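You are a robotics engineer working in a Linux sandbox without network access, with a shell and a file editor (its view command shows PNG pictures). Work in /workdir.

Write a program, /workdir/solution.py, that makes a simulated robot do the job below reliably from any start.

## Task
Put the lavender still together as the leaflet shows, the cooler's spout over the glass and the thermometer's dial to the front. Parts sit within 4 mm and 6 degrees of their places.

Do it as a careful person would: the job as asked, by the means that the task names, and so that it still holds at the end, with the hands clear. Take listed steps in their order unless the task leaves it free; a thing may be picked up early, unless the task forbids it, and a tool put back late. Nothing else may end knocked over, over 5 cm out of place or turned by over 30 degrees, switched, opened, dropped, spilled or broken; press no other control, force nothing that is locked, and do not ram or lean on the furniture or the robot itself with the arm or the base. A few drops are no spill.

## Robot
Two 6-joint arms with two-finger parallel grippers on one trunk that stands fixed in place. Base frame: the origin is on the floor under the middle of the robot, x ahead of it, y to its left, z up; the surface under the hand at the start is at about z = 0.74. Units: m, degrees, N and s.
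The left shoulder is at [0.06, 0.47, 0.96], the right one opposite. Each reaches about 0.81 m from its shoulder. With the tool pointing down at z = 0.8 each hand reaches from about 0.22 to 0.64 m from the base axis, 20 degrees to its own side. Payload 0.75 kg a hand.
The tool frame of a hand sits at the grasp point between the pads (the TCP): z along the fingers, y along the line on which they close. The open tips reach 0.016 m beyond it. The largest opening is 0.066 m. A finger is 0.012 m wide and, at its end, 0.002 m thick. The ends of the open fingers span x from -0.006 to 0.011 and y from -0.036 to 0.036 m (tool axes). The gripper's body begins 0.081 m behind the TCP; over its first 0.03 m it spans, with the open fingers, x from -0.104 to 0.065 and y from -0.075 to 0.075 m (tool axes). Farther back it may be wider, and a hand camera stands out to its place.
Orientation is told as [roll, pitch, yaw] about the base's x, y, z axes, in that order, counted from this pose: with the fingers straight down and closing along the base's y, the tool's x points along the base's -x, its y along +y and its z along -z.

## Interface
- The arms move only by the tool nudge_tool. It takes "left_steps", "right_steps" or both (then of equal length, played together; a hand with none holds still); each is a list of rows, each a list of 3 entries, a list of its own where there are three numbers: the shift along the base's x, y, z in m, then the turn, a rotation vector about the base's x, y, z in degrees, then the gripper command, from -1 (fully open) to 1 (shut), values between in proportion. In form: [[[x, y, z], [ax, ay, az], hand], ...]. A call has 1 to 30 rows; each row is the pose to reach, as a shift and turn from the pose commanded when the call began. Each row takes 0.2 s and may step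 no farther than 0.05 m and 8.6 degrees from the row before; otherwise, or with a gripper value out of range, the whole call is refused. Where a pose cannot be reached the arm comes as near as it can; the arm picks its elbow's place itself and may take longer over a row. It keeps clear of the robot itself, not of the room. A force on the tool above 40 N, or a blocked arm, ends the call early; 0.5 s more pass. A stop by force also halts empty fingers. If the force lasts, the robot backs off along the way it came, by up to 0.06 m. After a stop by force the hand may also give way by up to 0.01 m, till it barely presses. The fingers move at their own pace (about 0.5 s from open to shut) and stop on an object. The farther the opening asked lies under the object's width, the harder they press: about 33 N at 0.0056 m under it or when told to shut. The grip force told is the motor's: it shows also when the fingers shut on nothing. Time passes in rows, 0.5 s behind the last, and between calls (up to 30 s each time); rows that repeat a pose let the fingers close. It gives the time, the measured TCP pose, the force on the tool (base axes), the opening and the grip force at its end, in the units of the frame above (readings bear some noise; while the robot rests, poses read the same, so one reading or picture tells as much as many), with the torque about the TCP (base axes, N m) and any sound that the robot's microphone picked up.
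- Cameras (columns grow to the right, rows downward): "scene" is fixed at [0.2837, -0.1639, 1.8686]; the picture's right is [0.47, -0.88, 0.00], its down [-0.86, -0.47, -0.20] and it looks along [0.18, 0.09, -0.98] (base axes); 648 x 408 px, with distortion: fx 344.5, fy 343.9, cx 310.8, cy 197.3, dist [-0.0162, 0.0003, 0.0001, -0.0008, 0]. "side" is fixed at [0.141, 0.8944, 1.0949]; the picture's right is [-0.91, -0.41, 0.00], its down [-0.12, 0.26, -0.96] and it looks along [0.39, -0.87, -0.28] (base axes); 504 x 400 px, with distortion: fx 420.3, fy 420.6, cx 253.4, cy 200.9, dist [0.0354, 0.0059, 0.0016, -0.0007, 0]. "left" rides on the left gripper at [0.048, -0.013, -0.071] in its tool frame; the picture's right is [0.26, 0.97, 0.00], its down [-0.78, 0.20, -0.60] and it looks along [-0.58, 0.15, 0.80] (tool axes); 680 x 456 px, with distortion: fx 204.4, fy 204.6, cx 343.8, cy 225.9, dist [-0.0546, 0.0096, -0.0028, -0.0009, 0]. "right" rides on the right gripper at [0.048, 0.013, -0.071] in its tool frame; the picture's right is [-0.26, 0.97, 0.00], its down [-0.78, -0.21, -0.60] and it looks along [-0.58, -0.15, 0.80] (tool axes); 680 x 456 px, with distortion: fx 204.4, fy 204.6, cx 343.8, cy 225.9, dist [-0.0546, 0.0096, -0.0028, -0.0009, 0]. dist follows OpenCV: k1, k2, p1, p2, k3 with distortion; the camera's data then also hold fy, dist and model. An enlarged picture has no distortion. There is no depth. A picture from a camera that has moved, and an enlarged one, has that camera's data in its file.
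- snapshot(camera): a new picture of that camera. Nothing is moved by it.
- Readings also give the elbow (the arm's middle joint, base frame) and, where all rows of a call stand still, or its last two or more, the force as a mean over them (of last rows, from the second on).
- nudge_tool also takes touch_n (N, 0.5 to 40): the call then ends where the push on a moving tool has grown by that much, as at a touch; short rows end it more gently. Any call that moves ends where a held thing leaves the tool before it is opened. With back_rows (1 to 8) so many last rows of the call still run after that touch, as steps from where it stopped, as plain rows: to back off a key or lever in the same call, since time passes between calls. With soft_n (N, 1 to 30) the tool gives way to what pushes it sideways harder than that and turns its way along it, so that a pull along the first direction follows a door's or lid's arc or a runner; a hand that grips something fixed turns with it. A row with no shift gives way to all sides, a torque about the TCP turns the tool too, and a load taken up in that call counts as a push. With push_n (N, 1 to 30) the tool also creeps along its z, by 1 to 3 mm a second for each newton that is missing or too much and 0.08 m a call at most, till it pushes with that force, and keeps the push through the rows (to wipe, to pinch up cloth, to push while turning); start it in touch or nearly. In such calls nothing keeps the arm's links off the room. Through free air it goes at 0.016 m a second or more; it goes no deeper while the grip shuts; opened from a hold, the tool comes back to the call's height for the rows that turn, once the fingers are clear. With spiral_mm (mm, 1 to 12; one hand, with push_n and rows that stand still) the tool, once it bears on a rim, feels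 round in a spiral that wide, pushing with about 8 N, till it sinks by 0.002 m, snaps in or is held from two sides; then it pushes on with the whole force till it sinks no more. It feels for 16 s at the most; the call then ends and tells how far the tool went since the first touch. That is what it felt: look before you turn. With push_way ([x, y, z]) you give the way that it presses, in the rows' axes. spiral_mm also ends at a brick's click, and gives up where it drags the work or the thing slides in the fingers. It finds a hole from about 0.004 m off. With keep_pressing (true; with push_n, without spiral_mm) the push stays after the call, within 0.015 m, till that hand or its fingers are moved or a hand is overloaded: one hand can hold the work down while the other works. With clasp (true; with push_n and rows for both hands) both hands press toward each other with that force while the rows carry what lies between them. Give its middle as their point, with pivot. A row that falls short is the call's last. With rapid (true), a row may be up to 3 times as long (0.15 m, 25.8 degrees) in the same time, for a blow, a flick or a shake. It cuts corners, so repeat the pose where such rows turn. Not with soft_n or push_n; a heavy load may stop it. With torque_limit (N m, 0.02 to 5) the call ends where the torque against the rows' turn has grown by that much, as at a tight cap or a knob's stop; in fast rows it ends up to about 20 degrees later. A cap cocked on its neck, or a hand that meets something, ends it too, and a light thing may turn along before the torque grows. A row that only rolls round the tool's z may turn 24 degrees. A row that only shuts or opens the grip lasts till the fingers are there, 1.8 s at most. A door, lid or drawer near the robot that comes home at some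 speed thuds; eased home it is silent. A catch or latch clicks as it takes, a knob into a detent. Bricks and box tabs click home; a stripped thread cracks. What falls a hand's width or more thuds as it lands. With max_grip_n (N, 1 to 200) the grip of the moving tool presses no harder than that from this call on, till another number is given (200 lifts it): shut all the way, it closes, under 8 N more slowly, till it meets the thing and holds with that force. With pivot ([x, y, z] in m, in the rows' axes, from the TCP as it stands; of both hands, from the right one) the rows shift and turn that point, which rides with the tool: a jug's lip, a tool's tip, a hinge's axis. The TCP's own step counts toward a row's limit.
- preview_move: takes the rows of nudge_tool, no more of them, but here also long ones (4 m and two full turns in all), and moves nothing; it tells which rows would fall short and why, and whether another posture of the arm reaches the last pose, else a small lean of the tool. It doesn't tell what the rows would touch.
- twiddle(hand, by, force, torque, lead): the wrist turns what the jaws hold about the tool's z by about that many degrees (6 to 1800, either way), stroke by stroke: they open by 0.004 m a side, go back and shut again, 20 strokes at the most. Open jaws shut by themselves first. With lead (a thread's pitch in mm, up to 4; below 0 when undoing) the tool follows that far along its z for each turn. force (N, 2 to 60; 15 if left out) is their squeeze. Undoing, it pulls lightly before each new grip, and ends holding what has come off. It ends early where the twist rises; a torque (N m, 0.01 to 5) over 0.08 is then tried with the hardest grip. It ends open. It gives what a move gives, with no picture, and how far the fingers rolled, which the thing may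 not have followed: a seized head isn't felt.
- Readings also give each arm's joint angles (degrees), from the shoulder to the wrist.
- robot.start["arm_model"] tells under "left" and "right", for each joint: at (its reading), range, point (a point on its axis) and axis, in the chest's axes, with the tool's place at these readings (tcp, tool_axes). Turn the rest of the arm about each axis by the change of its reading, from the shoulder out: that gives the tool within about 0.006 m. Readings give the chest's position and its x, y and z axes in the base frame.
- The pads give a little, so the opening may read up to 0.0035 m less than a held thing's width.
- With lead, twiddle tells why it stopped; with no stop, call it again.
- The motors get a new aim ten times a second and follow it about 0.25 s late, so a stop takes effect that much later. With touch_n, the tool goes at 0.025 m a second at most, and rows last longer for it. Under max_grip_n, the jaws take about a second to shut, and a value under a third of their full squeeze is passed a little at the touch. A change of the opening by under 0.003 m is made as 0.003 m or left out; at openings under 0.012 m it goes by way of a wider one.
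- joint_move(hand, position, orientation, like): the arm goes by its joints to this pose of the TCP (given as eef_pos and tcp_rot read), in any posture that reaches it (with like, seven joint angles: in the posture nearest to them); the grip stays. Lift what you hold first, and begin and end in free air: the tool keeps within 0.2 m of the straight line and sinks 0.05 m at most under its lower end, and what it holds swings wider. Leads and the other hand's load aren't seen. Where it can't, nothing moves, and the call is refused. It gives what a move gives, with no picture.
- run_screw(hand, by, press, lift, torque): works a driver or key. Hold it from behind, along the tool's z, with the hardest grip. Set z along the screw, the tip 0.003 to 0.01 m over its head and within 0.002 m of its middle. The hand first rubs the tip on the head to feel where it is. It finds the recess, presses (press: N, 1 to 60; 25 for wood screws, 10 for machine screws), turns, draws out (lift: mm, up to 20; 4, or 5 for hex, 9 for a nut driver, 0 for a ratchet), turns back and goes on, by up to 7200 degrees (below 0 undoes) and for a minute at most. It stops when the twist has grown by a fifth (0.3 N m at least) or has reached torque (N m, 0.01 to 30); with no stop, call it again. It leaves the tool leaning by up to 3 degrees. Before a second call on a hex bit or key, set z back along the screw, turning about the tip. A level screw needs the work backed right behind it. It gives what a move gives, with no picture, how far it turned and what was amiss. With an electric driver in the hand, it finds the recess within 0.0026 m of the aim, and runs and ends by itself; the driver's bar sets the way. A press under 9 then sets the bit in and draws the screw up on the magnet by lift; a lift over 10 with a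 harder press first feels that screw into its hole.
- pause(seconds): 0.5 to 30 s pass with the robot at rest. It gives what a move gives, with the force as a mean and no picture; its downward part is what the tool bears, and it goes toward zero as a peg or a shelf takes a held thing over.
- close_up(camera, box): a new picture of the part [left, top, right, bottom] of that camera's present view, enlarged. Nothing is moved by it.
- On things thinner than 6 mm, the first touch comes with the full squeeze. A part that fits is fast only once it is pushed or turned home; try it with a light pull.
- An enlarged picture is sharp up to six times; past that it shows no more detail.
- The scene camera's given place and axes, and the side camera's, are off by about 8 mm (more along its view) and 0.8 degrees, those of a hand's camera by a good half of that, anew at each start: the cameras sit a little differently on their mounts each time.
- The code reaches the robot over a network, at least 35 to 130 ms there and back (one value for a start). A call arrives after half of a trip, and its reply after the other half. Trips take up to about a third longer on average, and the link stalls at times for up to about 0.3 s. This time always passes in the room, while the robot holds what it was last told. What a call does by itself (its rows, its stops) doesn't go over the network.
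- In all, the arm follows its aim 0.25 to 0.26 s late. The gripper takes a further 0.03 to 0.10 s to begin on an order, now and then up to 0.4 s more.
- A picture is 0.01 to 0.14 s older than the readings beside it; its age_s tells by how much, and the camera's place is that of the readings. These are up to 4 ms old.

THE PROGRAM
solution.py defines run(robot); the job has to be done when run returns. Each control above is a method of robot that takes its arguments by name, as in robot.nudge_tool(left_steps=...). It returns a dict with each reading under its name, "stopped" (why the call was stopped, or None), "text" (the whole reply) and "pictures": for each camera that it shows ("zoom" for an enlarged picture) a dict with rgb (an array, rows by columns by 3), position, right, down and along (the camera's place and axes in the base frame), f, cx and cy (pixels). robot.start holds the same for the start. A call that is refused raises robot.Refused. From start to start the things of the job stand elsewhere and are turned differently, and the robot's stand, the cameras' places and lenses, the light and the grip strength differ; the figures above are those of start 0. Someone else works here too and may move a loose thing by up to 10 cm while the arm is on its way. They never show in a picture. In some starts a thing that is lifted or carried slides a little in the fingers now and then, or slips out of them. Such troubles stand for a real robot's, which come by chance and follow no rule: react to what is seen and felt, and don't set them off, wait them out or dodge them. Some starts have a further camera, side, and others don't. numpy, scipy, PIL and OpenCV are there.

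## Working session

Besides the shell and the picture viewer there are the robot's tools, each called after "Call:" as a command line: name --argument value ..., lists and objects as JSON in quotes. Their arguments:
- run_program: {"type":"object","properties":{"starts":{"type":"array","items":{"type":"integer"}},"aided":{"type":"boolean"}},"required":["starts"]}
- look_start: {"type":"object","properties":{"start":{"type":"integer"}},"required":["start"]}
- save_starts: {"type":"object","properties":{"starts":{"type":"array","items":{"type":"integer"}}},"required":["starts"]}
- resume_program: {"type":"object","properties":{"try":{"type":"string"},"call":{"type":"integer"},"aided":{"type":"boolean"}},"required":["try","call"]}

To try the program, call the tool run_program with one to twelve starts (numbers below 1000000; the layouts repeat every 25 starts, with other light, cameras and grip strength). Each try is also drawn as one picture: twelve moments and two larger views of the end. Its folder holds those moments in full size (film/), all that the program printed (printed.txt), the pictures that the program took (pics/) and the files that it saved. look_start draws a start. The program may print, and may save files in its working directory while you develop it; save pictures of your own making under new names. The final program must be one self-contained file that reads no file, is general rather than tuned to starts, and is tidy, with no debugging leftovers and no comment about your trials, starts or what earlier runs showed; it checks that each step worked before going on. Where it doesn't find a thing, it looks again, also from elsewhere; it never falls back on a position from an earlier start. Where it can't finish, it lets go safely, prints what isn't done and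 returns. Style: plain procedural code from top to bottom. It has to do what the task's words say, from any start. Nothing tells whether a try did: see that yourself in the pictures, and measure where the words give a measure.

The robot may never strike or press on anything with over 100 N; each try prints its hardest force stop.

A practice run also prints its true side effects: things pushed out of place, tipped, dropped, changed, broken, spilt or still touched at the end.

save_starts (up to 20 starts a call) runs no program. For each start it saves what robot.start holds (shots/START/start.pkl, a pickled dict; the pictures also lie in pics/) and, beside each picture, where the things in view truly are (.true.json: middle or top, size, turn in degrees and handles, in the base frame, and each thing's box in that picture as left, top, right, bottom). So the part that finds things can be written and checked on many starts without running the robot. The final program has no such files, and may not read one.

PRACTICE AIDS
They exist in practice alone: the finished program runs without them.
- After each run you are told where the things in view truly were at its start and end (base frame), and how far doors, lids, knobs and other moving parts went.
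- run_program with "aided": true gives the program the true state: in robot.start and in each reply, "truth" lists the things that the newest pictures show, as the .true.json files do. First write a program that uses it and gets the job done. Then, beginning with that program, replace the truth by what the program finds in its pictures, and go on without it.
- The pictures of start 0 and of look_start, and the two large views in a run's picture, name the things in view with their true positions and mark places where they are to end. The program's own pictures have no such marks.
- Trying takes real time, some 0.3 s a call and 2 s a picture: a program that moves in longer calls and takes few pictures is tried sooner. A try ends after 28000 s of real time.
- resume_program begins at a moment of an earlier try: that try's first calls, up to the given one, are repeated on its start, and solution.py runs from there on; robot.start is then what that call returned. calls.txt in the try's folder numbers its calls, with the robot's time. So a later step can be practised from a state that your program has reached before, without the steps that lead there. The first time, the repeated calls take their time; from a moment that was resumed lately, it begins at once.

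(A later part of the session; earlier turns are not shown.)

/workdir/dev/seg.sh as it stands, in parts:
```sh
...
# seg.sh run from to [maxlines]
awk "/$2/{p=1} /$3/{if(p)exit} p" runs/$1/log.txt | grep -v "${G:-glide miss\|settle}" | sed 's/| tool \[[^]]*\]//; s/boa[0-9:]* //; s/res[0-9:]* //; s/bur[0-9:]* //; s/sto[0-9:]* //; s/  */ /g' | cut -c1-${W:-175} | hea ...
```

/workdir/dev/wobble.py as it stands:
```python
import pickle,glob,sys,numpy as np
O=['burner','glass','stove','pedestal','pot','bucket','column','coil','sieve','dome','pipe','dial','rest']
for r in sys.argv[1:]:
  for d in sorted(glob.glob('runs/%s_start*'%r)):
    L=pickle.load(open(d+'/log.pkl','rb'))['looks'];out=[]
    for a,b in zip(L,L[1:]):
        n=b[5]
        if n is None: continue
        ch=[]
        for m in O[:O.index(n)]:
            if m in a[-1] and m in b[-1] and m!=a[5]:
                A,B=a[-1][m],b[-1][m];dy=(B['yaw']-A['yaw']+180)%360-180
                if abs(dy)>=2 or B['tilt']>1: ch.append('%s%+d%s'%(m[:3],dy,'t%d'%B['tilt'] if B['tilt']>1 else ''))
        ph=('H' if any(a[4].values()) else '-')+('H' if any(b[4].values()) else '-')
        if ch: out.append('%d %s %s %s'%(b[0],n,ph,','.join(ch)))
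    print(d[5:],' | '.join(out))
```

```bash
cd /workdir; python3 dev/wobble.py 027 | head -80; ls runs/027_start71 | head; wc -l runs/027_start71/log.txt
```

```text
027_start62 281 bucket -H ped+0t2 | 282 bucket HH ped+0t2
027_start63 
027_start64 283 pot -- sto+2
027_start65 
027_start66 314 rest H- dia-5 | 321 rest HH dia+5
027_start67 288 bucket -H ped-2 | 315 pipe H- sto+8t22,ped+3,pot+44t76,buc+8,col+8t77,coi+8,sie-173t81,dom-13t107
027_start68 194 column -- ped-3t6,buc-3t6 | 195 column -- ped+0t6,buc+0t6 | 203 column -- buc-5t27 | 209 column -- buc+0t27 | 210 column -- buc+0t27 | 211 column -- buc+0t27 | 212 column -H buc+0t27 | 213 column HH buc+0t27 | 214 column HH buc+0t27 | 215 column HH buc+0t27 | 216 column HH buc+0t27 | 217 column HH buc+0t27 | 218 column HH buc+0t27 | 219 column HH buc+0t27 | 220 column HH buc+0t27 | 221 column H- buc+0t27 | 222 column -- buc+0t27 | 224 column -- buc+0t27 | 225 column -- buc+0t27 | 226 column -- buc+0t27 | 227 coil -- buc+0t27 | 228 coil -- buc+0t27 | 229 coil -- buc+0t27 | 230 coil -H buc+0t27 | 231 coil HH buc+0t27 | 232 coil HH buc+0t27 | 233 coil HH buc+0t27 | 234 coil HH buc+0t27 | 235 coil HH gla+10,pot-2,buc+92t87,col-2 | 236 coil HH buc+0t87 | 237 coil HH buc+0t87 | 238 coil HH buc+0t87 | 239 coil H- buc+0t87 | 240 coil -- buc+0t87 | 242 coil -- buc+0t87 | 243 coil -- buc+0t87 | 244 coil -- buc+0t87 | 245 coil -- buc+0t87 | 246 coil -- buc+0t87 | 247 coil -- buc+0t87 | 248 coil -H buc+0t87 | 249 coil HH buc+0t87 | 250 coil HH buc+0t87 | 251 coil HH buc+0t87 | 252 coil HH buc+0t87 | 253 coil HH buc+0t87 | 254 coil HH buc+0t87 | 255 coil HH buc+0t87 | 256 coil HH buc+0t87 | 257 coil HH buc+0t87 | 258 coil H- buc+0t87 | 259 coil -- buc+0t87 | 261 coil -- buc+0t87 | 262 coil -- buc+0t87 | 263 coil -- buc+0t87 | 264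 coil -- buc+0t87 | 265 coil -- buc+0t87 | 266 coil -- buc+0t87 | 267 coil -H buc+0t87 | 268 coil HH buc+0t87 | 269 coil HH buc+0t87 | 270 coil HH buc+0t87 | 271 coil HH buc+0t87 | 272 coil HH buc+0t87 | 273 coil HH buc+0t87 | 274 coil HH buc+0t87 | 275 coil HH buc+0t87 | 276 coil HH buc+0t87 | 277 coil H- buc+0t87 | 278 coil -- buc+0t87 | 280 coil -- buc+0t87 | 281 coil -- buc+0t87 | 282 coil -- buc+0t87 | 283 coil -- buc+0t87 | 284 coil -- buc+0t87 | 285 coil -- buc+0t87 | 286 coil -H buc+0t87 | 287 coil HH buc+0t87 | 288 coil HH buc+0t87 | 289 coil HH buc+0t87 | 290 coil HH buc+0t87 | 291 coil HH buc+0t87 | 292 coil HH buc+0t87 | 293 coil HH buc+0t87 | 294 coil HH buc+0t87 | 295 coil HH buc+0t87 | 296 coil H- buc+0t87 | 297 coil -- buc+0t87 | 299 coil -- buc+0t87 | 300 coil -- buc+0t87 | 301 coil -- buc+0t87 | 302 coil -- buc+0t87 | 303 coil -- buc+0t87 | 304 coil -- buc+0t87 | 305 coil -H buc+0t87 | 306 coil HH buc+0t87 | 307 coil HH buc+0t87 | 308 coil HH buc+0t87 | 309 coil HH buc+0t87 | 310 coil HH buc+0t87 | 311 coil HH buc+0t87 | 312 coil HH buc+0t87 | 313 coil HH buc+0t87 | 314 coil HH buc+0t87 | 315 coil H- buc+0t87 | 316 coil -- buc+0t87 | 318 coil -- buc+0t87 | 319 coil -- buc+0t87 | 320 coil -- buc+0t87 | 321 coil -- buc+0t87 | 322 coil -- buc+0t87 | 323 coil -- buc+0t87 | 324 coil -H buc+0t87 | 325 coil HH buc+0t87 | 326 coil HH buc+0t87 | 327 coil HH buc+0t87 | 328 coil HH buc+0t87 | 329 coil HH buc+0t87 | 330 coil HH buc+0t87 | 331 coil HH buc+0t87 | 332 coil HH buc+0t87 | 333 coil HH buc+0t87 | 334 coil H- buc+0t87 | 335 coil -- buc+0t87 | 337 coil -- buc+0t87 | 338 coil -- buc+0t87 | 339 coil -- buc+0t87 | 340 coil -- buc+0t87 | 341 coil -- buc+0t87 | 342 coil -- buc+0t87 | 343 coil -H buc+0t87 | 344 coil HH buc+0t87 | 345 coil HH buc+0t87 | 346 coil HH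 buc+0t87 | 347 coil HH buc+0t87 | 348 coil HH buc+0t87 | 349 coil HH buc+0t87 | 350 coil HH buc+0t87 | 351 coil HH buc+0t87 | 352 coil HH buc+0t87 | 353 coil H- buc+0t87 | 354 coil -- buc+0t87 | 356 coil -- buc+0t87 | 357 coil -- buc+0t87 | 358 coil -- buc+0t87 | 359 coil -- buc+0t87 | 360 coil -- buc+0t87 | 361 coil -- buc+0t87 | 362 coil -H buc+0t87 | 363 coil HH buc+0t87 | 364 coil HH buc+0t87 | 365 coil HH buc+0t87 | 366 coil HH buc+0t87 | 367 coil HH buc+0t87 | 368 coil HH buc+0t87 | 369 coil HH buc+0t87 | 370 coil HH buc+0t87 | 371 coil HH buc+0t87 | 372 coil H- buc+0t87 | 373 coil -- buc+0t87 | 375 coil -- buc+0t87 | 376 coil -- buc+0t87 | 377 coil -- buc+0t87 | 378 coil -- buc+0t87 | 379 coil -- buc+0t87 | 380 coil -- buc+0t87 | 381 coil -H buc+0t87 | 382 coil HH buc+0t87 | 383 coil HH buc+0t87 | 384 coil HH buc+0t87 | 385 coil HH buc+0t87 | 386 coil HH buc+0t87 | 387 coil HH buc+0t87 | 388 coil HH buc+0t87 | 389 coil HH buc+0t87 | 390 coil HH buc+0t87 | 391 coil H- buc+0t87 | 392 coil -- buc+0t87 | 394 coil -- buc+0t87 | 395 coil -- buc+0t87 | 396 coil -- buc+0t87 | 397 coil -- buc+0t87 | 398 coil -- buc+0t87 | 399 coil -- buc+0t87 | 400 coil -H buc+0t87 | 401 coil HH buc+0t87 | 402 coil HH buc+0t87 | 403 coil HH buc+0t87 | 404 coil HH buc+0t87 | 405 coil HH buc+0t87 | 406 coil HH buc+0t87 | 407 coil HH buc+0t87 | 408 coil HH buc+0t87 | 409 coil HH buc+0t87 | 410 coil H- buc+0t87 | 411 coil -- buc+0t87 | 413 coil -- buc+0t87 | 414 coil -- buc+0t87 | 415 coil -- buc+0t87 | 416 coil -- buc+0t87 | 417 coil -- buc+0t87 | 418 coil -- buc+0t87 | 419 coil -H buc+0t87 | 420 coil HH buc+0t87 | 421 coil HH buc+0t87 | 422 coil HH buc+0t87 | 423 coil HH buc+0t87 | 424 coil HH buc+0t87 | 425 coil HH buc+0t87 | 426 coil HH buc+0t87 | 427 coil HH buc+0t87 | 428 coil HH buc+0t87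 | 429 coil H- buc+0t87 | 430 coil -- buc+0t87 | 432 coil -- buc+0t87 | 433 coil -- buc+0t87 | 434 coil -- buc+0t87 | 435 coil -- buc+0t87 | 436 coil -- buc+0t87 | 437 coil -- buc+0t87 | 438 coil -H buc+0t87 | 439 coil HH buc+0t87 | 440 coil HH buc+0t87 | 441 coil HH buc+0t87 | 442 coil HH buc+0t87 | 443 coil HH buc+0t87 | 444 coil HH buc+0t87 | 445 coil HH buc+0t87 | 446 coil HH buc+0t87 | 447 coil HH buc+0t87 | 448 coil H- buc+0t87 | 449 coil -- buc+0t87 | 451 coil -- buc+0t87 | 452 coil -- buc+0t87 | 453 coil -- buc+0t87 | 454 coil -- buc+0t87 | 455 coil -- buc+0t87 | 456 coil -- buc+0t87 | 457 coil -H buc+0t87 | 458 coil HH buc+0t87 | 459 coil HH buc+0t87 | 460 coil HH buc+0t87 | 461 coil HH buc+0t87 | 462 coil HH buc+0t87 | 463 coil HH buc+0t87 | 464 coil HH buc+0t87 | 465 coil HH buc+0t87 | 466 coil HH buc+0t87 | 467 coil H- buc+0t87 | 468 coil -- buc+0t87 | 470 coil -- buc+0t87 | 471 coil -- buc+0t87 | 472 coil -- buc+0t87 | 473 coil -- buc+0t87 | 474 coil -- buc+0t87 | 475 coil -- buc+0t87 | 476 coil -H buc+0t87 | 477 coil HH buc+0t87 | 478 coil HH buc+0t87 | 479 coil HH buc+0t87 | 480 coil HH buc+0t87 | 481 coil HH buc+0t87 | 482 coil HH buc+0t87 | 483 coil HH buc+0t87 | 484 coil HH buc+0t87 | 485 coil HH buc+0t87 | 486 coil H- buc+0t87 | 487 coil -- buc+0t87 | 489 coil -- buc+0t87 | 490 coil -- buc+0t87 | 491 coil -- buc+0t87 | 492 coil -- buc+0t87 | 493 coil -- buc+0t87 | 494 coil -- buc+0t87 | 495 coil -H buc+0t87 | 496 coil HH buc+0t87 | 497 coil HH buc+0t87 | 498 coil HH buc+0t87 | 499 coil HH buc+0t87 | 500 coil HH buc+0t87 | 501 coil HH buc+0t87 | 502 coil HH buc+0t87 | 503 coil HH buc+0t87 | 504 coil HH buc+0t87 | 505 coil H- buc+0t87 | 506 coil -- buc+0t87 | 508 coil -- buc+0t87 | 509 coil -- buc+0t87 | 510 coil -- buc+0t87 | 511 coil -- buc+0t87 | 512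 coil -- buc+0t87 | 513 coil -- buc+0t87 | 514 coil -H buc+0t87 | 515 coil HH buc+0t87 | 516 coil HH buc+0t87 | 517 coil HH buc+0t87 | 518 coil HH buc+0t87 | 519 coil HH buc+0t87 | 520 coil HH buc+0t87 | 521 coil HH buc+0t87 | 522 coil HH buc+0t87 | 523 coil HH buc+0t87 | 524 coil H- buc+0t87 | 525 coil -- buc+0t87 | 527 coil -- buc+0t87 | 528 coil -- buc+0t87 | 529 coil -- buc+0t87 | 530 coil -- buc+0t87 | 531 coil -- buc+0t87 | 532 coil -- buc+0t87 | 533 coil -H buc+0t87 | 534 coil HH buc+0t87 | 535 coil HH buc+0t87 | 536 coil HH buc+0t87 | 537 coil HH buc+0t87 | 538 coil HH buc+0t87 | 539 coil HH buc+0t87 | 540 coil HH buc+0t87 | 541 coil HH buc+0t87 | 542 coil HH buc+0t87 | 543 coil H- buc+0t87 | 544 coil -- buc+0t87 | 546 coil -- buc+0t87 | 547 coil -- buc+0t87 | 548 coil -- buc+0t87 | 549 coil -- buc+0t87 | 550 coil -- buc+0t87 | 551 coil -- buc+0t87 | 552 coil -H buc+0t87 | 553 coil HH buc+0t87 | 554 coil HH buc+0t87 | 555 coil HH buc+0t87 | 556 coil HH buc+0t87 | 557 coil HH buc+0t87 | 558 coil HH buc+0t87 | 559 coil HH buc+0t87 | 560 coil HH buc+0t87 | 561 coil HH buc+0t87 | 562 coil H- buc+0t87 | 563 coil -- buc+0t87 | 565 coil -- buc+0t87 | 566 coil -- buc+0t87 | 567 coil -- buc+0t87 | 568 coil -- buc+0t87 | 569 coil -- buc+0t87 | 570 coil -- buc+0t87 | 571 coil -H buc+0t87 | 572 coil HH buc+0t87 | 573 coil HH buc+0t87 | 574 coil HH buc+0t87 | 575 coil HH buc+0t87 | 576 coil HH buc+0t87 | 577 coil HH buc+0t87 | 578 coil HH buc+0t87 | 579 coil HH buc+0t87 | 580 coil HH buc+0t87 | 581 coil H- buc+0t87 | 582 coil -- buc+0t87 | 584 coil -- buc+0t87 | 585 coil -- buc+0t87 | 586 coil -- buc+0t87 | 587 coil -- buc+0t87 | 588 coil -- buc+0t87 | 589 coil -- buc+0t87 | 590 coil -H buc+0t87 | 591 coil HH buc+0t87 | 592 coil HH buc+0t87 | 593 coil HH buc+0t87 | 594 coil HH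 buc+0t87 | 595 coil HH buc+0t87 | 596 coil HH buc+0t87 | 597 coil HH buc+0t87 | 598 coil HH buc+0t87 | 599 coil HH buc+0t87 | 600 coil H- buc+0t87 | 601 coil -- buc+0t87 | 603 coil -- buc+0t87 | 604 coil -- buc+0t87 | 605 coil -- buc+0t87 | 606 coil -- buc+0t87 | 607 coil -- buc+0t87 | 608 coil -- buc+0t87 | 609 coil -H buc+0t87 | 610 coil HH buc+0t87 | 611 coil HH buc+0t87 | 612 coil HH buc+0t87 | 613 coil HH buc+0t87 | 614 coil HH buc+0t87 | 615 coil HH buc+0t87 | 616 coil HH buc+0t87 | 617 coil HH buc+0t87 | 618 coil HH buc+0t87 | 619 coil H- buc+0t87 | 620 coil -- buc+0t87 | 622 coil -- buc+0t87 | 623 coil -- buc+0t87 | 624 coil -- buc+0t87 | 625 coil -- buc+0t87 | 626 coil -- buc+0t87 | 627 coil -- buc+0t87 | 628 coil -H buc+0t87 | 629 coil HH buc+0t87 | 630 coil HH buc+0t87 | 631 coil HH buc+0t87 | 632 coil HH buc+0t87 | 633 coil HH buc+0t87 | 634 coil HH buc+0t87 | 635 coil HH buc+0t87 | 636 coil HH buc+0t87 | 637 coil HH buc+0t87 | 638 coil H- buc+0t87 | 639 coil -- buc+0t87 | 641 coil -- buc+0t87 | 642 coil -- buc+0t87 | 643 coil -- buc+0t87 | 644 coil -- buc+0t87 | 645 coil -- buc+0t87 | 646 coil -- buc+0t87 | 647 coil -H buc+0t87 | 648 coil HH buc+0t87 | 649 coil HH buc+0t87 | 650 coil HH buc+0t87 | 651 coil HH buc+0t87 | 652 coil HH buc+0t87 | 653 coil HH buc+0t87 | 654 coil HH buc+0t87 | 655 coil HH buc+0t87 | 656 coil HH buc+0t87 | 657 coil H- buc+0t87 | 658 coil -- buc+0t87 | 660 coil -- buc+0t87 | 661 coil -- buc+0t87 | 662 coil -- buc+0t87 | 663 coil -- buc+0t87 | 664 coil -- buc+0t87 | 665 coil -- buc+0t87 | 666 coil -H buc+0t87 | 667 coil HH buc+0t87 | 668 coil HH buc+0t87 | 669 coil HH buc+0t87 | 670 coil HH buc+0t87 | 671 coil HH buc+0t87 | 672 coil HH buc+0t87 | 673 coil HH buc+0t87 | 674 coil HH buc+0t87 | 675 coil HH buc+0t87 | 676 coil H- buc+0t87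 | 677 coil -- buc+0t87 | 679 coil -- buc+0t87 | 680 coil -- buc+0t87 | 681 coil -- buc+0t87 | 682 coil -- buc+0t87 | 683 coil -- buc+0t87 | 684 coil -- buc+0t87 | 685 coil -H buc+0t87 | 686 coil HH buc+0t87 | 687 coil HH buc+0t87 | 688 coil HH buc+0t87 | 689 coil HH buc+0t87 | 690 coil HH buc+0t87 | 691 coil HH buc+0t87 | 692 coil HH buc+0t87 | 693 coil HH buc+0t87 | 694 coil HH buc+0t87 | 695 coil H- buc+0t87 | 696 coil -- buc+0t87 | 698 coil -- buc+0t87 | 699 coil -- buc+0t87 | 700 coil -- buc+0t87 | 701 coil -- buc+0t87 | 702 coil -- buc+0t87 | 703 coil -- buc+0t87 | 704 coil -H buc+0t87 | 705 coil HH buc+0t87 | 706 coil HH buc+0t87 | 707 coil HH buc+0t87 | 708 coil HH buc+0t87 | 709 coil HH buc+0t87 | 710 coil HH buc+0t87 | 711 coil HH buc+0t87 | 712 coil HH buc+0t87 | 713 coil HH buc+0t87 | 714 coil H- buc+0t87 | 715 coil -- buc+0t87 | 717 coil -- buc+0t87 | 718 coil -- buc+0t87 | 719 coil -- buc+0t87 | 720 coil -- buc+0t87 | 721 coil -- buc+0t87 | 722 coil -- buc+0t87 | 723 coil -H buc+0t87 | 724 coil HH buc+0t87 | 725 coil HH buc+0t87 | 726 coil HH buc+0t87 | 727 coil HH buc+0t87 | 728 coil HH buc+0t87 | 729 coil HH buc+0t87 | 730 coil HH buc+0t87 | 731 coil HH buc+0t87 | 732 coil HH buc+0t87 | 733 coil H- buc+0t87 | 734 coil -- buc+0t87 | 736 coil -- buc+0t87 | 737 coil -- buc+0t87 | 738 coil -- buc+0t87 | 739 coil -- buc+0t87 | 740 coil -- buc+0t87 | 741 coil -- buc+0t87 | 742 coil -H buc+0t87 | 743 coil HH buc+0t87 | 744 coil HH buc+0t87 | 745 coil HH buc+0t87 | 746 coil HH buc+0t87 | 747 coil HH buc+0t87 | 748 coil HH buc+0t87 | 749 coil HH buc+0t87 | 750 coil HH buc+0t87 | 751 coil HH buc+0t87 | 752 coil H- buc+0t87 | 753 coil -- buc+0t87 | 755 coil -- buc+0t87 | 756 coil -- buc+0t87 | 757 coil -- buc+0t87 | 758 coil -- buc+0t87 | 759 coil -- buc+0t87 | 760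 coil -- buc+0t87 | 761 coil -H buc+0t87 | 762 coil HH buc+0t87 | 763 coil HH buc+0t87 | 764 coil HH buc+0t87 | 765 coil HH buc+0t87 | 766 coil HH buc+0t87 | 767 coil HH buc+0t87 | 768 coil HH buc+0t87 | 769 coil HH buc+0t87 | 770 coil HH buc+0t87 | 771 coil H- buc+0t87 | 772 coil -- buc+0t87 | 774 coil -- buc+0t87 | 775 coil -- buc+0t87 | 776 coil -- buc+0t87 | 777 coil -- buc+0t87 | 778 coil -- buc+0t87 | 779 coil -- buc+0t87 | 780 coil -H buc+0t87 | 781 coil HH buc+0t87 | 782 coil HH buc+0t87 | 783 coil HH buc+0t87 | 784 coil HH buc+0t87 | 785 coil HH buc+0t87 | 786 coil HH buc+0t87 | 787 coil HH buc+0t87 | 788 coil HH buc+0t87 | 789 coil HH buc+0t87 | 790 coil H- buc+0t87 | 791 coil -- buc+0t87 | 793 coil -- buc+0t87 | 794 coil -- buc+0t87 | 795 coil -- buc+0t87 | 796 coil -- buc+0t87 | 797 coil -- buc+0t87 | 798 coil -- buc+0t87 | 799 coil -H buc+0t87 | 800 coil HH buc+0t87 | 801 coil HH buc+0t87 | 802 coil HH buc+0t87 | 803 coil HH buc+0t87 | 804 coil HH buc+0t87 | 805 coil HH buc+0t87 | 806 coil HH buc+0t87 | 807 coil HH buc+0t87 | 808 coil HH buc+0t87 | 809 coil H- buc+0t87 | 810 coil -- buc+0t87 | 812 coil -- buc+0t87 | 813 coil -- buc+0t87 | 814 coil -- buc+0t87 | 815 coil -- buc+0t87 | 816 coil -- buc+0t87 | 817 coil -- buc+0t87 | 818 coil -H buc+0t87 | 819 coil HH buc+0t87 | 820 coil HH buc+0t87 | 821 coil HH buc+0t87 | 822 coil HH buc+0t87 | 823 coil HH buc+0t87 | 824 coil HH buc+0t87 | 825 coil HH buc+0t87 | 826 coil HH buc+0t87 | 827 coil HH buc+0t87 | 828 coil H- buc+0t87 | 829 coil -- buc+0t87 | 831 coil -- buc+0t87 | 832 coil -- buc+0t87 | 833 coil -- buc+0t87 | 834 coil -- buc+0t87 | 835 coil -- buc+0t87 | 836 coil -- buc+0t87 | 837 coil -H buc+0t87 | 838 coil HH buc+0t87 | 839 coil HH buc+0t87 | 840 coil HH buc+0t87 | 841 coil HH buc+0t87 | 842 coil HH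 buc+0t87 | 843 coil HH buc+0t87 | 844 coil HH buc+0t87 | 845 coil HH buc+0t87 | 846 coil HH buc+0t87 | 847 coil H- buc+0t87 | 848 coil -- buc+0t87
027_start69 235 dome HH col+1t2 | 305 rest HH dia-29
027_start70 332 bucket HH ped-3 | 365 rest HH dia-21
027_start71 248 pot -H sto+3 | 283 pipe -- col+0t58,sie+0t58,dom+0t125 | 284 pipe -- col+0t58,sie+0t58,dom+0t125 | 285 pipe -- col+0t58,sie+0t58,dom+0t125 | 286 pipe -H col+0t58,sie+0t58,dom+0t125 | 287 pipe HH col+0t58,sie+0t58,dom+0t125 | 288 pipe HH col+0t58,sie+0t58,dom+0t125 | 289 pipe HH col+0t58,sie+0t58,dom+0t125 | 290 pipe HH col+0t58,sie+0t58,dom+0t125 | 291 pipe HH col+0t58,sie+0t58,dom+0t125 | 292 pipe HH col+0t58,sie+0t58,dom+0t125 | 293 pipe HH col+0t58,sie+0t58,dom+0t125 | 294 pipe HH col+0t58,sie+0t58,dom+0t125 | 295 pipe H- col+0t57,sie+0t57,dom+75t125 | 296 pipe -- col+0t57,sie+0t57,dom+0t125 | 297 pipe -- col+0t57,sie+0t57,dom+13t125 | 298 pipe -- col+0t57,sie+0t57,dom+10t125 | 306 pipe -- col+0t57,sie+0t57,dom+24t125 | 312 pipe -- col+0t57,sie+0t57,dom+0t125 | 313 pipe -- col+0t57,sie+0t57,dom+0t125 | 314 pipe -- col+0t57,sie+0t57,dom+0t125 | 315 pipe -H col+0t57,sie+0t57,dom+0t125 | 316 pipe HH col+0t57,sie+0t57,dom+0t125 | 317 pipe HH col+0t57,sie+0t57,dom+0t125 | 318 pipe HH col+0t57,sie+0t57,dom+0t125 | 319 pipe HH col+0t57,sie+0t57,dom+0t125 | 320 pipe HH col+0t57,sie+0t57,dom+0t125 | 321 pipe HH col+0t57,sie+0t57,dom+0t125 | 322 pipe HH col+0t57,sie+0t57,dom+0t125 | 323 pipe HH col+0t57,sie+0t57,dom+0t125 | 324 pipe H- col+0t57,sie+0t57,dom+0t125 | 325 pipe -- col+0t57,sie+0t57,dom+0t125 | 326 pipe -- col+0t57,sie+0t57,dom+0t125 | 327 pipe -- col+0t57,sie+0t57,dom+0t125 | 335 pipe -- col+1t57,sie+1t57,dom+0t125 | 341 pipe -- col+0t57,sie+0t57,dom+0t125 | 342 pipe -- col+0t57,sie+0t57,dom+0t125 |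 343 pipe -- col+0t57,sie+0t57,dom+0t125 | 344 pipe -H col+0t57,sie+0t57,dom+0t125 | 345 pipe HH col+0t57,sie+0t57,dom+0t125 | 346 pipe HH col+0t57,sie+0t57,dom+0t125 | 347 pipe HH col+0t57,sie+0t57,dom+0t125 | 348 pipe HH col+0t57,sie+0t57,dom+0t125 | 349 pipe HH col+0t57,sie+0t57,dom+0t125 | 350 pipe HH col+0t57,sie+0t57,dom+0t125 | 351 pipe HH col+0t57,sie+0t57,dom+0t125 | 352 pipe HH col+0t57,sie+0t57,dom+0t125 | 353 pipe HH col+0t57,sie+0t57,dom+0t125 | 354 pipe HH col+0t57,sie+0t57,dom+0t125 | 355 pipe HH col+0t57,sie+0t57,dom+0t125 | 356 pipe HH col+0t57,sie+0t57,dom+0t125 | 357 pipe H- col+0t57,sie+0t57,dom+0t125 | 359 pipe -- col+0t57,sie+0t57,dom+0t125 | 360 pipe -- col+0t57,sie+0t57,dom+0t125 | 361 pipe -- col+0t57,sie+0t57,dom+0t125 | 362 pipe -H col+0t57,sie+0t57,dom+0t125 | 363 pipe HH col+0t57,sie+0t57,dom+0t125 | 364 pipe HH col+0t57,sie+0t57,dom+0t125 | 365 pipe HH col+0t57,sie+0t57,dom+0t125 | 366 pipe HH col+0t57,sie+0t57,dom+0t125 | 367 pipe HH col+0t57,sie+0t57,dom+0t125 | 368 pipe HH col+0t57,sie+0t57,dom+0t125 | 369 pipe HH col+0t57,sie+0t57,dom+0t125 | 370 pipe HH col+0t57,sie+0t57,dom+0t125 | 371 pipe H- col+0t57,sie+0t57,dom+0t125 | 372 pipe -- col+0t57,sie+0t57,dom+0t125 | 373 pipe -- col+0t57,sie+0t57,dom+0t125 | 374 pipe -- col+0t57,sie+0t57,dom+0t125 | 382 pipe -- col+0t57,sie+0t57,dom+0t125 | 388 pipe -- col+0t57,sie+0t57,dom+0t125 | 389 pipe -- col+0t57,sie+0t57,dom+0t125 | 390 pipe -- col+0t57,sie+0t57,dom+0t125 | 391 pipe -H col+0t57,sie+0t57,dom+0t125 | 392 pipe HH col+0t57,sie+0t57,dom+0t125 | 393 pipe HH col+0t57,sie+0t57,dom+0t125 | 394 pipe HH col+0t57,sie+0t57,dom+0t125 | 395 pipe HH col+0t57,sie+0t57,dom+0t125 | 396 pipe HH col+0t57,sie+0t57,dom+0t125 | 397 pipe HH col+0t57,sie+0t57,dom+0t125 | 398 pipe HH col+0t57,sie+0t57,dom+0t125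 | 399 pipe HH col+0t57,sie+0t57,dom+0t125 | 400 pipe H- col+0t57,sie+0t57,dom+0t125 | 401 pipe -- col+0t57,sie+0t57,dom+0t125 | 402 pipe -- col+0t57,sie+0t57,dom+0t125 | 403 pipe -- col+0t57,sie+0t57,dom+0t125 | 411 pipe -- col+0t57,sie+0t57,dom+0t125 | 417 pipe -- col+0t57,sie+0t57,dom+0t125 | 418 pipe -- col+0t57,sie+0t57,dom+0t125 | 419 pipe -- col+0t57,sie+0t57,dom+0t125 | 420 pipe -H col+0t57,sie+0t57,dom+0t125 | 421 pipe HH col+0t57,sie+0t57,dom+0t125 | 422 pipe HH col+0t57,sie+0t57,dom+0t125 | 423 pipe HH col+0t57,sie+0t57,dom+0t125 | 424 pipe HH col+0t57,sie+0t57,dom+0t125 | 425 pipe HH col+0t57,sie+0t57,dom+0t125 | 426 pipe HH col+0t57,sie+0t57,dom+0t125 | 427 pipe HH col+0t57,sie+0t57,dom+0t125 | 428 pipe HH col+0t57,sie+0t57,dom+0t125 | 429 pipe H- col+0t57,sie+0t57,dom+0t125 | 430 pipe -- col+0t57,sie+0t57,dom+0t125 | 431 pipe -- col+0t57,sie+0t57,dom+0t125 | 432 pipe -- col+0t57,sie+0t57,dom+0t125 | 440 pipe -- col+2t57,sie+1t57,dom+0t125
027_start72 264 bucket HH ped-3 | 278 pipe -- dom+0t21 | 279 pipe -- dom+0t21 | 280 pipe -- dom+0t21 | 281 pipe -H dom+0t21 | 289 pipe H- dom+0t21
027_start73 252 pot -- sto+2 | 310 rest HH dia-11
calls.txt
film
film.png
log.pkl
log.txt
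pics
printed.txt
solution.py
1304 runs/027_start71/log.txt
```

```bash
cd /workdir; sed -i 's/    print(d\[5:\],.*/    print(d[5:]," | ".join(out[:8]))/' dev/wobble.py; awk '/look246 /{p=1} /look284 /{exit} p' runs/027_start71/log.txt | sed 's/| tool \[[^]]*\]//; s/boa[0-9:]* //; s/res[0-9:]* //; s/bur[0-9:]* //; s/sto[0-9:]* //; s/  */ /g' | grep -v "refind \|settle" | cut -c1-170
```

```text
 look246 left buc14:76 dia6:77 
 look247 right gla103:73 ped12:79 buc155:71 coi17:81 
 pot at [529. 85.5 65.9] tilt 0.3 yaw -172 | est-true [-1.7 0.3 -0.1] foot 66 tilt 0 yaw 188.0
 opening 0.0 -> 54.1 force 30.7
 glide miss [0. 0. 0.8] F [1.9, -1.5, -5.8]
 look248 left buc16:80 dia5:70 
 look249 right gla103:73 ped12:78 buc155:71 coi17:46 
 pot at [528.7 87.7 69.7] tilt 0.2 yaw -168 | est-true [-1.4 0.8 -0.3] foot 69 tilt 0 yaw 192.0
[467 1554s] put pot
 look250 left pip7:60 dia24:53 
 look251 right gla101:75 ped12:77 buc155:68 coi22:34 
 pot at [530.2 84.5 79.6] tilt 0.7 yaw 180 | est-true [-1.3 0.6 0.5] foot 79 tilt 1 yaw 180.0
 glide miss [ 1. -1.1 5.1] F [-2.9, 0.8, -3.8]
 look252 left dia22:53 
 look253 right gla103:74 ped12:80 buc153:70 coi19:36 
 pot at [529.5 86.7 71.6] tilt 0.0 yaw 180 | est-true [-1.5 0.7 0.6] foot 71 tilt 0 yaw 180.0
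 look254 left dia22:53 
 look255 right gla103:75 ped12:76 buc154:71 coi19:38 
 pot at [529.8 85.7 70.3] tilt 0.2 yaw 180 | est-true [-2.2 0.8 0.3] foot 70 tilt 0 yaw 180.0
 glide miss [ 0.8 -0.1 5.3] F [-3.2, 2.5, -1.5]
 look256 left dia23:54 
 look257 right gla105:75 ped12:77 buc158:70 coi17:45 
 pot at [528.5 84.8 66.3] tilt 0.2 yaw 180 | est-true [-1.7 0.9 0.3] foot 66 tilt 0 yaw 180.0
 lower True
 opening 66.0 -> 66.0 force 0.0
 glide miss [ 1.3 0.2 -2.8] F [9.5, -4.0, -1.0]
 look258 left gla21:49 pip14:72 dia24:60 
 look259 right gla105:75 ped12:79 buc158:70 coi17:45 
 pot at [528.2 84.6 66.3] tilt 0.0 yaw 180 | est-true [-1.8 0.6 0.3] foot 66 tilt 0 yaw 180.0
 seated pot True [-0.9 -1. 0.1]
[490 1648s] take_stock
 seated bucket False [0.1 0.3 0.1]
[491 1652s] take bucket
 plan right 1.3 az47 t30 r0 -> az39 t30 r0 pedestal [528.7 -84.2 825.1]
 look261 right ped1:81 pot28:85 pip84:81 dia33:63 
 look262 left gla135:75 ped53:53 pot103:84 pip63:86 dia37:86 
 bucket at [528.5 -84.1 85.3] tilt 0.3 yaw 8 | est-true [-2.1 0.4 0.8] foot 85 tilt 0 yaw 8.0
 glide miss [ 0.3 -0.8 -0.7] F [4.6, 2.3, -1.5]
 look263 right ped2:63 pot16:86 pip84:81 dia35:61 
 look264 left gla134:76 ped54:52 pot106:84 pip49:84 dia38:84 
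 bucket at [528.1 -83.9 85.4] tilt 0.4 yaw 8 | est-true [-2.5 0.5 0.9] foot 85 tilt 0 yaw 8.0
 glide miss [ 0.6 -0.2 2.3] F [1.3, 1.6, 0.0]
 look265 right ped6:36 pot1:75 pip82:82 dia37:58 
 look266 left gla134:75 ped55:52 pot105:85 pip27:81 dia38:84 
 bucket at [528.3 -84.2 85.3] tilt 0.2 yaw 8 | est-true [-2.3 0.4 0.7] foot 85 tilt 0 yaw 8.0
 opening 0.0 -> 3.7 force 31.1
 glide miss [-1.1 0.8 -1.7] F [3.8, 2.7, -1.4]
 look267 right ped7:30 pot9:77 pip82:81 dia37:62 
 look268 left gla134:76 ped54:52 pot106:85 pip27:79 dia38:83 
 bucket at [529.3 -84.3 86.2] tilt 1.4 yaw 6 | est-true [-2.9 0.4 0.5] foot 84 tilt 1 yaw 6.0
[513 1713s] put bucket
 look269 right pot10:86 pip88:83 dia35:58 
 look270 left gla134:75 ped55:51 pot106:85 pip26:78 dia38:85 
 bucket at [527.2 -84.5 86.5] tilt 1.8 yaw 1 | est-true [-3.3 1.2 0.7] foot 83 tilt 2 yaw 1.0
 look271 right pot13:87 pip89:83 dia35:58 
 look272 left gla134:75 ped54:51 pot104:85 pip27:78 dia38:84 
 bucket at [527.6 -84.7 87. ] tilt 2.2 yaw 1 | est-true [-3.2 1.1 0.2] foot 84 tilt 2 yaw 1.0
 look273 right ped9:39 pot10:85 pip89:81 dia36:59 
 look274 left gla134:75 ped58:51 pot104:85 pip28:76 dia37:86 
 bucket at [527.9 -83.9 88.2] tilt 0.1 yaw 0 | est-true [-2.6 1.1 0.7] foot 87 tilt 0 yaw 1.0
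 glide miss [-0.3 0.3 1.9] F [-8.4, -6.2, -5.0]
 look275 right ped9:38 pot13:83 pip87:83 dia36:58 
 look276 left gla134:75 ped55:52 pot104:84 pip27:78 dia38:86 
 bucket at [526.9 -84. 86. ] tilt 0.2 yaw -0 | est-true [-2.4 0.9 0.5] foot 85 tilt 1 yaw 0.0
 lower True
 opening 22.0 -> 21.8 force 0.3
 glide miss [-0.2 0.9 -1.5] F [8.1, 4.9, 0.3]
 look277 right pot31:83 pip102:81 dia32:65 
 look278 left gla133:74 ped55:49 pot104:84 pip63:85 dia38:84 
 bucket at [527.2 -83.9 85.3] tilt 0.4 yaw 0 | est-true [-2.3 0.4 0.8] foot 85 tilt 0 yaw 0.0
 seated bucket True [-1. 0.2 0.2]
 opening 66.0 -> 65.6 force 0.1
 look279 left gla123:78 ped56:49 pot103:85 pip63:86 dia37:86 
 look280 right gla122:77 ped34:72 pot97:82 pip12:78 dia75:77 
 look281 scene gla124:75 ped16:43 pot95:68
 read_turn bucket at [527.2 -83.9 85.2] tilt 0.2 yaw 0 | est-true [-2.3 0.2 0.7] foot 85 tilt 0 yaw 0.0
 seated bucket True [-0.8 0.2 0. ]
[533 1796s] take_stock
 seated pipe False [ 205.1 -291.2 -173.2]
[534 1806s] resting_places pipe
[534 1806s] take pipe
 plan right 2.7 az-2 t70 r-70 -> az10 t70 r-70 dome [527.9 85.6 913.5]
 look283 right 
 pipe at [ 730.4 -207.5 0.3] tilt 0.2 yaw -13 | est-true [-3.1 -0.2 -0.6] foot 16 tilt 0 yaw -13.0
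 glide miss [-1.3 0.6 0.3] F [-3.0, -1.4, -0.7]
```

```bash
cd /workdir; cat dev/relook.py | head -40; python3 - <<'E'
import pickle
L=pickle.load(open('runs/027_start71/log.pkl','rb'))['looks']
for l in L:
    if 240<=l[0]<=284:
        t=l[-1]
        print(l[0],l[1].get('camera'),[(m,t[m]['call'],t[m]['tilt']) for m in ('column','dome','sieve')])
E
ls runs/027_start71/pics | head -3; ls runs/027_start71/pics | wc -l
```

```text
exec(open('/workdir/dev/base.py').read())
def load_looks(run):
    L=pickle.load(open(f'/workdir/runs/{run}/log.pkl','rb'));fs=sorted((f for f in glob.glob(f'/workdir/runs/{run}/pics/*.png') if not os.path.basename(f).startswith('000_')),key=lambda f:int(os.path.basename(f).split('_')[0]))
    tabs={};out={}
    for k,P,b0,b,held,n,truth in L['looks']: out[k]=dict(meta=P,b0=dict(b0,cov=b0['cov'].astype(float)),b=dict(b,cov=b0['cov'].astype(float)),held=held,name=n,truth=truth,file=fs[k-1],tint=L['tints'][P['camera']])
    return out
_T={}
def pic_of(l):
    key=tuple(l['tint'])
    if key not in _T: _T[key]=colour_table(l['tint'])
    return prepare(dict(l['meta'],rgb=cv2.imread(l['file'])[...,::-1].copy()),_T[key])
def overlay(l,b=None,names=None,focus=None,size=(680,456),raw=False):
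    P=pic_of(l);b=b or l['b'];lines=expected_lines(b,P,names or things_in(b),3)
    s=1;im=None
    if focus:
        u=lines['pixel'][lines['name']==focus];c=(u.min(0)+u.max(0))/2;h=max(np.ptp(u,axis=0)/size)*.75*np.array(size);s=size[0]/h[0]/2
        im=draw(P,None if raw else lines,s);x,y=((c-h)*s).astype(int)
        im=cv2.warpAffine(im,np.float32([[1,0,-x],[0,1,-y]]),size)
    return im if im is not None else draw(P,None if raw else lines)
if __name__=='__main__':
    L=load_looks(sys.argv[1]);focus=sys.argv[2] if sys.argv[2]!='-' else None
    sheet([overlay(L[int(k.rstrip('r'))],focus=focus,raw=k.endswith('r')) for k in sys.argv[3:]],2,'/workdir/v/a.png')
240 scene [('column', 452, 0), ('dome', 452, 0), ('sieve', 452, 0)]
242 left [('column', 456, 1), ('dome', 456, 1), ('sieve', 456, 1)]
243 right [('column', 457, 1), ('dome', 457, 1), ('sieve', 457, 1)]
244 left [('column', 459, 0), ('dome', 459, 0), ('sieve', 459, 0)]
245 right [('column', 460, 0), ('dome', 460, 0), ('sieve', 460, 0)]
246 left [('column', 462, 0), ('dome', 462, 0), ('sieve', 462, 0)]
247 right [('column', 463, 0), ('dome', 463, 0), ('sieve', 463, 0)]
248 left [('column', 466, 62), ('dome', 466, 125), ('sieve', 466, 62)]
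249 right [('column', 467, 61), ('dome', 467, 125), ('sieve', 467, 61)]
250 left [('column', 469, 62), ('dome', 469, 125), ('sieve', 469, 62)]
251 right [('column', 470, 62), ('dome', 470, 125), ('sieve', 470, 62)]
252 left [('column', 473, 62), ('dome', 473, 125), ('sieve', 473, 62)]
253 right [('column', 474, 62), ('dome', 474, 125), ('sieve', 474, 62)]
254 left [('column', 478, 61), ('dome', 478, 125), ('sieve', 478, 61)]
255 right [('column', 479, 61), ('dome', 479, 125), ('sieve', 479, 61)]
256 left [('column', 485, 62), ('dome', 485, 125), ('sieve', 485, 62)]
257 right [('column', 486, 62), ('dome', 486, 125), ('sieve', 486, 62)]
258 left [('column', 489, 58), ('dome', 489, 125), ('sieve', 489, 58)]
259 right [('column', 490, 58), ('dome', 490, 125), ('sieve', 490, 58)]
261 right [('column', 495, 58), ('dome', 495, 125), ('sieve', 495, 58)]
262 left [('column', 496, 58), ('dome', 496, 125), ('sieve', 496, 58)]
263 right [('column', 498, 58), ('dome', 498, 125), ('sieve', 498, 58)]
264 left [('column', 499, 58), ('dome', 499, 125), ('sieve', 499, 58)]
265 right [('column', 506, 58), ('dome', 506, 125), ('sieve', 506, 58)]
266 left [('column', 507, 58), ('dome', 507, 125), ('sieve', 507, 58)]
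267 right [('column', 512, 58), ('dome', 512, 125), ('sieve', 512, 58)]
268 left [('column', 513, 58), ('dome', 513, 125), ('sieve', 513, 58)]
269 right [('column', 515, 58), ('dome', 515, 125), ('sieve', 515, 58)]
270 left [('column', 516, 58), ('dome', 516, 125), ('sieve', 516, 58)]
271 right [('column', 517, 58), ('dome', 517, 125), ('sieve', 517, 58)]
272 left [('column', 518, 58), ('dome', 518, 125), ('sieve', 518, 58)]
273 right [('column', 520, 58), ('dome', 520, 125), ('sieve', 520, 58)]
274 left [('column', 521, 58), ('dome', 521, 125), ('sieve', 521, 58)]
275 right [('column', 523, 58), ('dome', 523, 125), ('sieve', 523, 58)]
276 left [('column', 524, 58), ('dome', 524, 125), ('sieve', 524, 58)]
277 right [('column', 527, 58), ('dome', 527, 125), ('sieve', 527, 58)]
278 left [('column', 528, 58), ('dome', 528, 125), ('sieve', 528, 58)]
279 left [('column', 531, 58), ('dome', 531, 125), ('sieve', 531, 58)]
280 right [('column', 532, 58), ('dome', 532, 125), ('sieve', 532, 58)]
281 scene [('column', 533, 58), ('dome', 533, 125), ('sieve', 533, 58)]
283 right [('column', 536, 58), ('dome', 536, 125), ('sieve', 536, 58)]
284 right [('column', 538, 58), ('dome', 538, 125), ('sieve', 538, 58)]
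000_left.json
000_left.png
000_right.json
906
```

```bash
cd /workdir; awk '/look238 /{p=1} /look248 /{exit} p' runs/027_start71/log.txt | sed 's/| tool \[[^]]*\]//; s/  */ /g' | cut -c1-190; python3 dev/relook.py 027_start71 - 246 247 248r 249r; cat src/10_shapes.py
```

```text
 look238 left boa118:58 res49:87 gla124:77 sto47:48 ped54:53 pot99:83 col52:80 coi35:83 dom10:85 pip64:86 dia38:82 
 look239 right boa194:70 res62:87 bur15:37 gla121:77 sto111:46 ped43:75 pot99:81 col40:80 coi41:86 dom4:88 pip5:86 dia73:80 
 look240 scene boa252:72 gla122:74 sto48:44 ped17:52 pot97:70 coi32:64 dom25:69
 read_turn bucket at [529. -84.2 85.1] tilt 0.3 yaw 8 | est-true [-1.6 0.2 0.5] foot 85 tilt 0 yaw 8.0
 seated bucket False [ 0.1 0.3 -0. ]
[452 1475s] take_stock
 seated pot False [ 0.2 -0.2 -0.1]
[453 1488s] take pot
 plan left 2.1 az-82 t55 r0 -> az-90 t55 r0 stove [529.3 85.2 806.2]
 look242 left boa197:82 res16:85 gla59:52 buc27:79 pip5:54 dia20:50 
 look243 right boa232:62 bur23:33 gla103:73 sto189:45 ped12:71 buc159:71 coi17:82 
 refind 252 near 0.78 far 0.78
 pot at [528.6 85.7 66.2] tilt 0.7 yaw -171 | est-true [-2.1 0.2 0.2] foot 66 tilt 0 yaw 188.0
 glide miss [ 0.2 -0. 0.9] F [-0.8, -0.6, -1.9]
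 settle 0: 0.2,0.9 -> 0.2,0.9 trim [0.0, 0.0, 0.0, 0.0, 0.0, 0.0]
 look244 left boa215:83 res10:75 gla54:55 ped1:84 buc26:73 dia21:54 
 look245 right boa234:62 bur23:35 gla103:74 sto189:45 ped12:79 buc156:72 coi17:83 
 refind 266 near 0.76 far 0.76
 pot at [528.9 85.4 65.9] tilt 0.4 yaw -172 | est-true [-1.8 0.2 -0.1] foot 66 tilt 0 yaw 188.0
 glide miss [ 0.5 -0.3 0.5] F [2.7, -1.5, -1.5]
 settle 0: 0.6,0.5 -> 0.6,0.5 trim [0.0, 0.0, 0.0, 0.0, 0.0, 0.0]
 look246 left boa62:87 buc14:76 dia6:77 
 look247 right boa235:61 bur22:36 gla103:73 sto189:46 ped12:79 buc155:71 coi17:81 
 refind 302 near 0.76 far 0.75
 pot at [529. 85.5 65.9] tilt 0.3 yaw -172 | est-true [-1.7 0.3 -0.1] foot 66 tilt 0 yaw 188.0
 settle 0: 0.8,0.5 -> 0.8,0.5 trim [0.0, 0.0, 0.0, 0.0, 0.0, 0.0]
 opening 0.0 -> 54.1 force 30.7
 glide miss [0. 0. 0.8] F [1.9, -1.5, -5.8]

# ---------------------------------------------------------------- the parts (mm, each standing on z = 0)

PAINTS = ["copper", "brass", "wood", "oak", "black", "steel", "lavender", "glass", "blue", "white", "marble", "other"]


def hoop(inner, outer, low, high):
    return [(inner, low), (outer, low), (outer, high), (inner, high), (inner, low)]


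def bead(radius, z, thick):
    return [(radius + thick * np.cos(a), z + thick * np.sin(a)) for a in np.arange(9) * np.pi / 4]


def slab(paint, x0, x1, y0, y1, height, bevel):
    rings = [[(x0 + d, y0 + d, z), (x1 - d, y0 + d, z), (x1 - d, y1 - d, z), (x0 + d, y1 - d, z)]
             for d, z in ((bevel, 0), (0, bevel), (0, height - bevel), (bevel, height))]
    return "skin", paint, rings + [[np.mean(rings[-1], 0)] * 4]


SHAPES = {
    "board": [slab("wood", -82, 82, -154.5, 154.5, 15.6, 1.2)]
    + [("round", "brass", [(r - 4.3, 19.6), (r, 21.7), (r - 2.3, 21.8), (r - 4.3, 19.6)], (x, y, 0))
       for r, x, y in [(52, 18, 85), (30, 18, 85), (33, 18, -85), (27, -44, -85)]],
    "rest": [slab("wood", -25.6, 25.6, -194.5, 59.5, 11.7, 0.8),
             ("round", "wood", [(0, 12), (16, 12), (16, 100), (0, 100)]),
             ("round", "wood", [(0, 12), (16, 12), (16, 26), (0, 26)], (0, -170, 0)),
             ("round", "wood", [(0, 12), (11, 12), (11, 40), (0, 40)], (0, 46, 0))],
    "burner": [("round", "brass", [(0, 0), (23, 0), (24.7, 1.7), (24.8, 22), (24, 24), (8.9, 30), (8.9, 36), (0, 36)]),
               ("round", "white", [(0, 36), (3.9, 36), (3.9, 41), (2.9, 42), (0, 42)])],
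    "glass": [("round", "glass", [(0, 0), (21.8, 0), (22, 49.5), (0, 49.5)]), ("round", "blue", bead(21.2, 50.7, 1.2))],
    "stove": [("round", "black", hoop(43.4, 47, 0, 9.8)), ("round", "black", hoop(43.4, 47, 40, 57.8))]
    + [("box", "black", [(43.7, -4.8, 9), (46.5, 4.8, 40.2)], angle) for angle in range(30, 360, 60)],
    "pedestal": [("round", "oak", [(0, 0), (26.5, 0), (28, 1.6), (28, 15.8), (21, 24), (21, 41.8), (28, 50), (28, 72.8),
                                   (26, 75), (0, 75)])],
    "pot": [("round", "copper", [(0, 0), (37.5, 0), (41, 2.6), (41, 5.2), (47.4, 7.3), (52.7, 16), (56, 29), (53, 46.3),
                                 (49.6, 52.5), (41.9, 62.8), (27.8, 70), (28, 86.8), (27.9, 87.7), (27.2, 88),
                                 (26.6, 87.4), (25.7, 68), (0, 68)])]
    + [("tube", "brass", [(-14, s * 52, 46), (-12.2, s * 66, 54), (-7.4, s * 69, 55.8), (7.4, s * 69, 55.8),
                          (12.2, s * 66, 54), (14, s * 52, 46)], 2.4) for s in (-1, 1)],
    "bucket": [("round", "copper", [(0, 0), (36, 0), (36.3, 3.5), (39.8, 5.5), (43.8, 82), (44.9, 83.7), (43.4, 85),
                                    (42.6, 83.2), (38, 10), (0, 10)]),
               ("round", "brass", bead(41.3, 30, 0.9)),
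               ("tube", "brass", [(-39.8, 0, 17.8), (-57.7, 0, 16.3), (-61.6, 0, 13), (-62, 0, 4)], 3.4)],
    "column": [("round", "copper", [(20, 0), (22.6, 0), (23.8, 2.1), (24.4, 6.8), (27.8, 7.6), (27.8, 47), (28.8, 49),
                                    (27.4, 50), (26.7, 49.6), (25.7, 10), (20, 10), (20, 0)]),
               ("round", "brass", bead(28, 20.2, 0.8))],
    "coil": [("round", "copper", hoop(20.2, 26.9, 0, 5.3)),
             ("tube", "copper", [(23.5 * np.sin(a), -23.5 * np.cos(a), 8.2 + 1.649 * a)
                                 for a in np.arange(81) * np.pi / 8] + [(11, -15.1, 65), (0, 0, 78)], 3.6),
             ("round", "copper", [(0, 80), (3.5, 80), (8.4, 88)]),
             ("round", "brass", [(0, 88), (11.2, 88), (11.2, 105.1), (9.5, 105.1), (8.2, 103), (8, 92), (0, 92)])],
    "sieve": [("round", "steel", [(0, 0), (23.5, 0), (23.5, 28), (0, 28)]),
              ("round", "lavender", [(0, 28), (22, 28), (20, 30), (0, 31)]),
              ("round", "brass", [(0, 30), (3, 30), (3, 47.5), (5.9, 47.6), (5.9, 60.5), (4.9, 61.6), (0, 61.8)])],
    "dome": [("round", "copper", [(0, 0), (22.6, 0), (23.8, 2.1), (24.4, 6.6), (27.8, 7.6), (28.6, 12.6), (38, 22),
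                                  (41.8, 34), (37.3, 48.2), (25.3, 58.8), (10.8, 69), (11, 85.7), (9.6, 85.7), (9, 72),
                                  (0, 72)]),
             ("round", "brass", bead(11, 85.1, 0.8))],
    "pipe": [("round", "copper", [(0, 103), (8.9, 103), (8.9, 133.8), (0, 133.8)]),
             ("round", "brass", [(0, 100.3), (10.8, 100.3), (10.8, 103), (0, 103)]),
             ("round", "brass", [(0, 26.5), (10.8, 26.5), (10.8, 29.2), (0, 29.2)], (0, -170, 0)),
             ("tube", "copper", [(0, 0, 118.4), (0, -66, 137.2), (0, -78, 137.3), (0, -88.5, 134.2), (0, -151.7, 107.3),
                                 (0, -163, 96.4), (0, -169.7, 80.8), (0, -170, 29)], 5.9)],
    "dial": [("disc", "brass", [(0, -6), (15.1, -6), (15.9, -5.1), (15.9, 5.1), (15.1, 6), (0, 6)], (0, 0, 60.8)),
             ("disc", "white", [(0, -6.4), (14, -6.4), (14, -6), (0, -6)], (0, 0, 60.8)),
             ("round", "brass", [(0, 40.3), (5.9, 40.3), (5.9, 45.8), (0, 45.8)]),
             ("round", "steel", [(0, 20), (2, 20), (2, 40.3), (0, 40.3)])],
}

# A finger's cross sections from the hand to the tip: z, x from, x to, y from, y to (tool axes, hand shut).
FINGER = [(-75, -16.4, 20.8, 6.8, 25.1), (-58.7, -16.2, 20.9, 6.9, 25.2), (-54.4, -23.5, 27.6, 6.5, 24.9),
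          (-48.3, -22.8, 29.2, 5.8, 24.3), (-44.4, -21.6, 27.7, 5.6, 24.9), (-38.9, -19.3, 21.2, 4.9, 24.3),
          (15.9, 0.4, 10.0, -0.4, 1.2)]


def finger_shape(side):
    rings = [[(x0, y0, z), (x1, y0, z), (x1, y1, z), (x0, y1, z)] for z, x0, x1, y0, y1 in FINGER]
    rings = np.array(rings + [[np.mean(rings[-1], 0)] * 4])
    return [("skin", "black", rings if side > 0 else rings[:, ::-1] * (1, -1, 1))]
```

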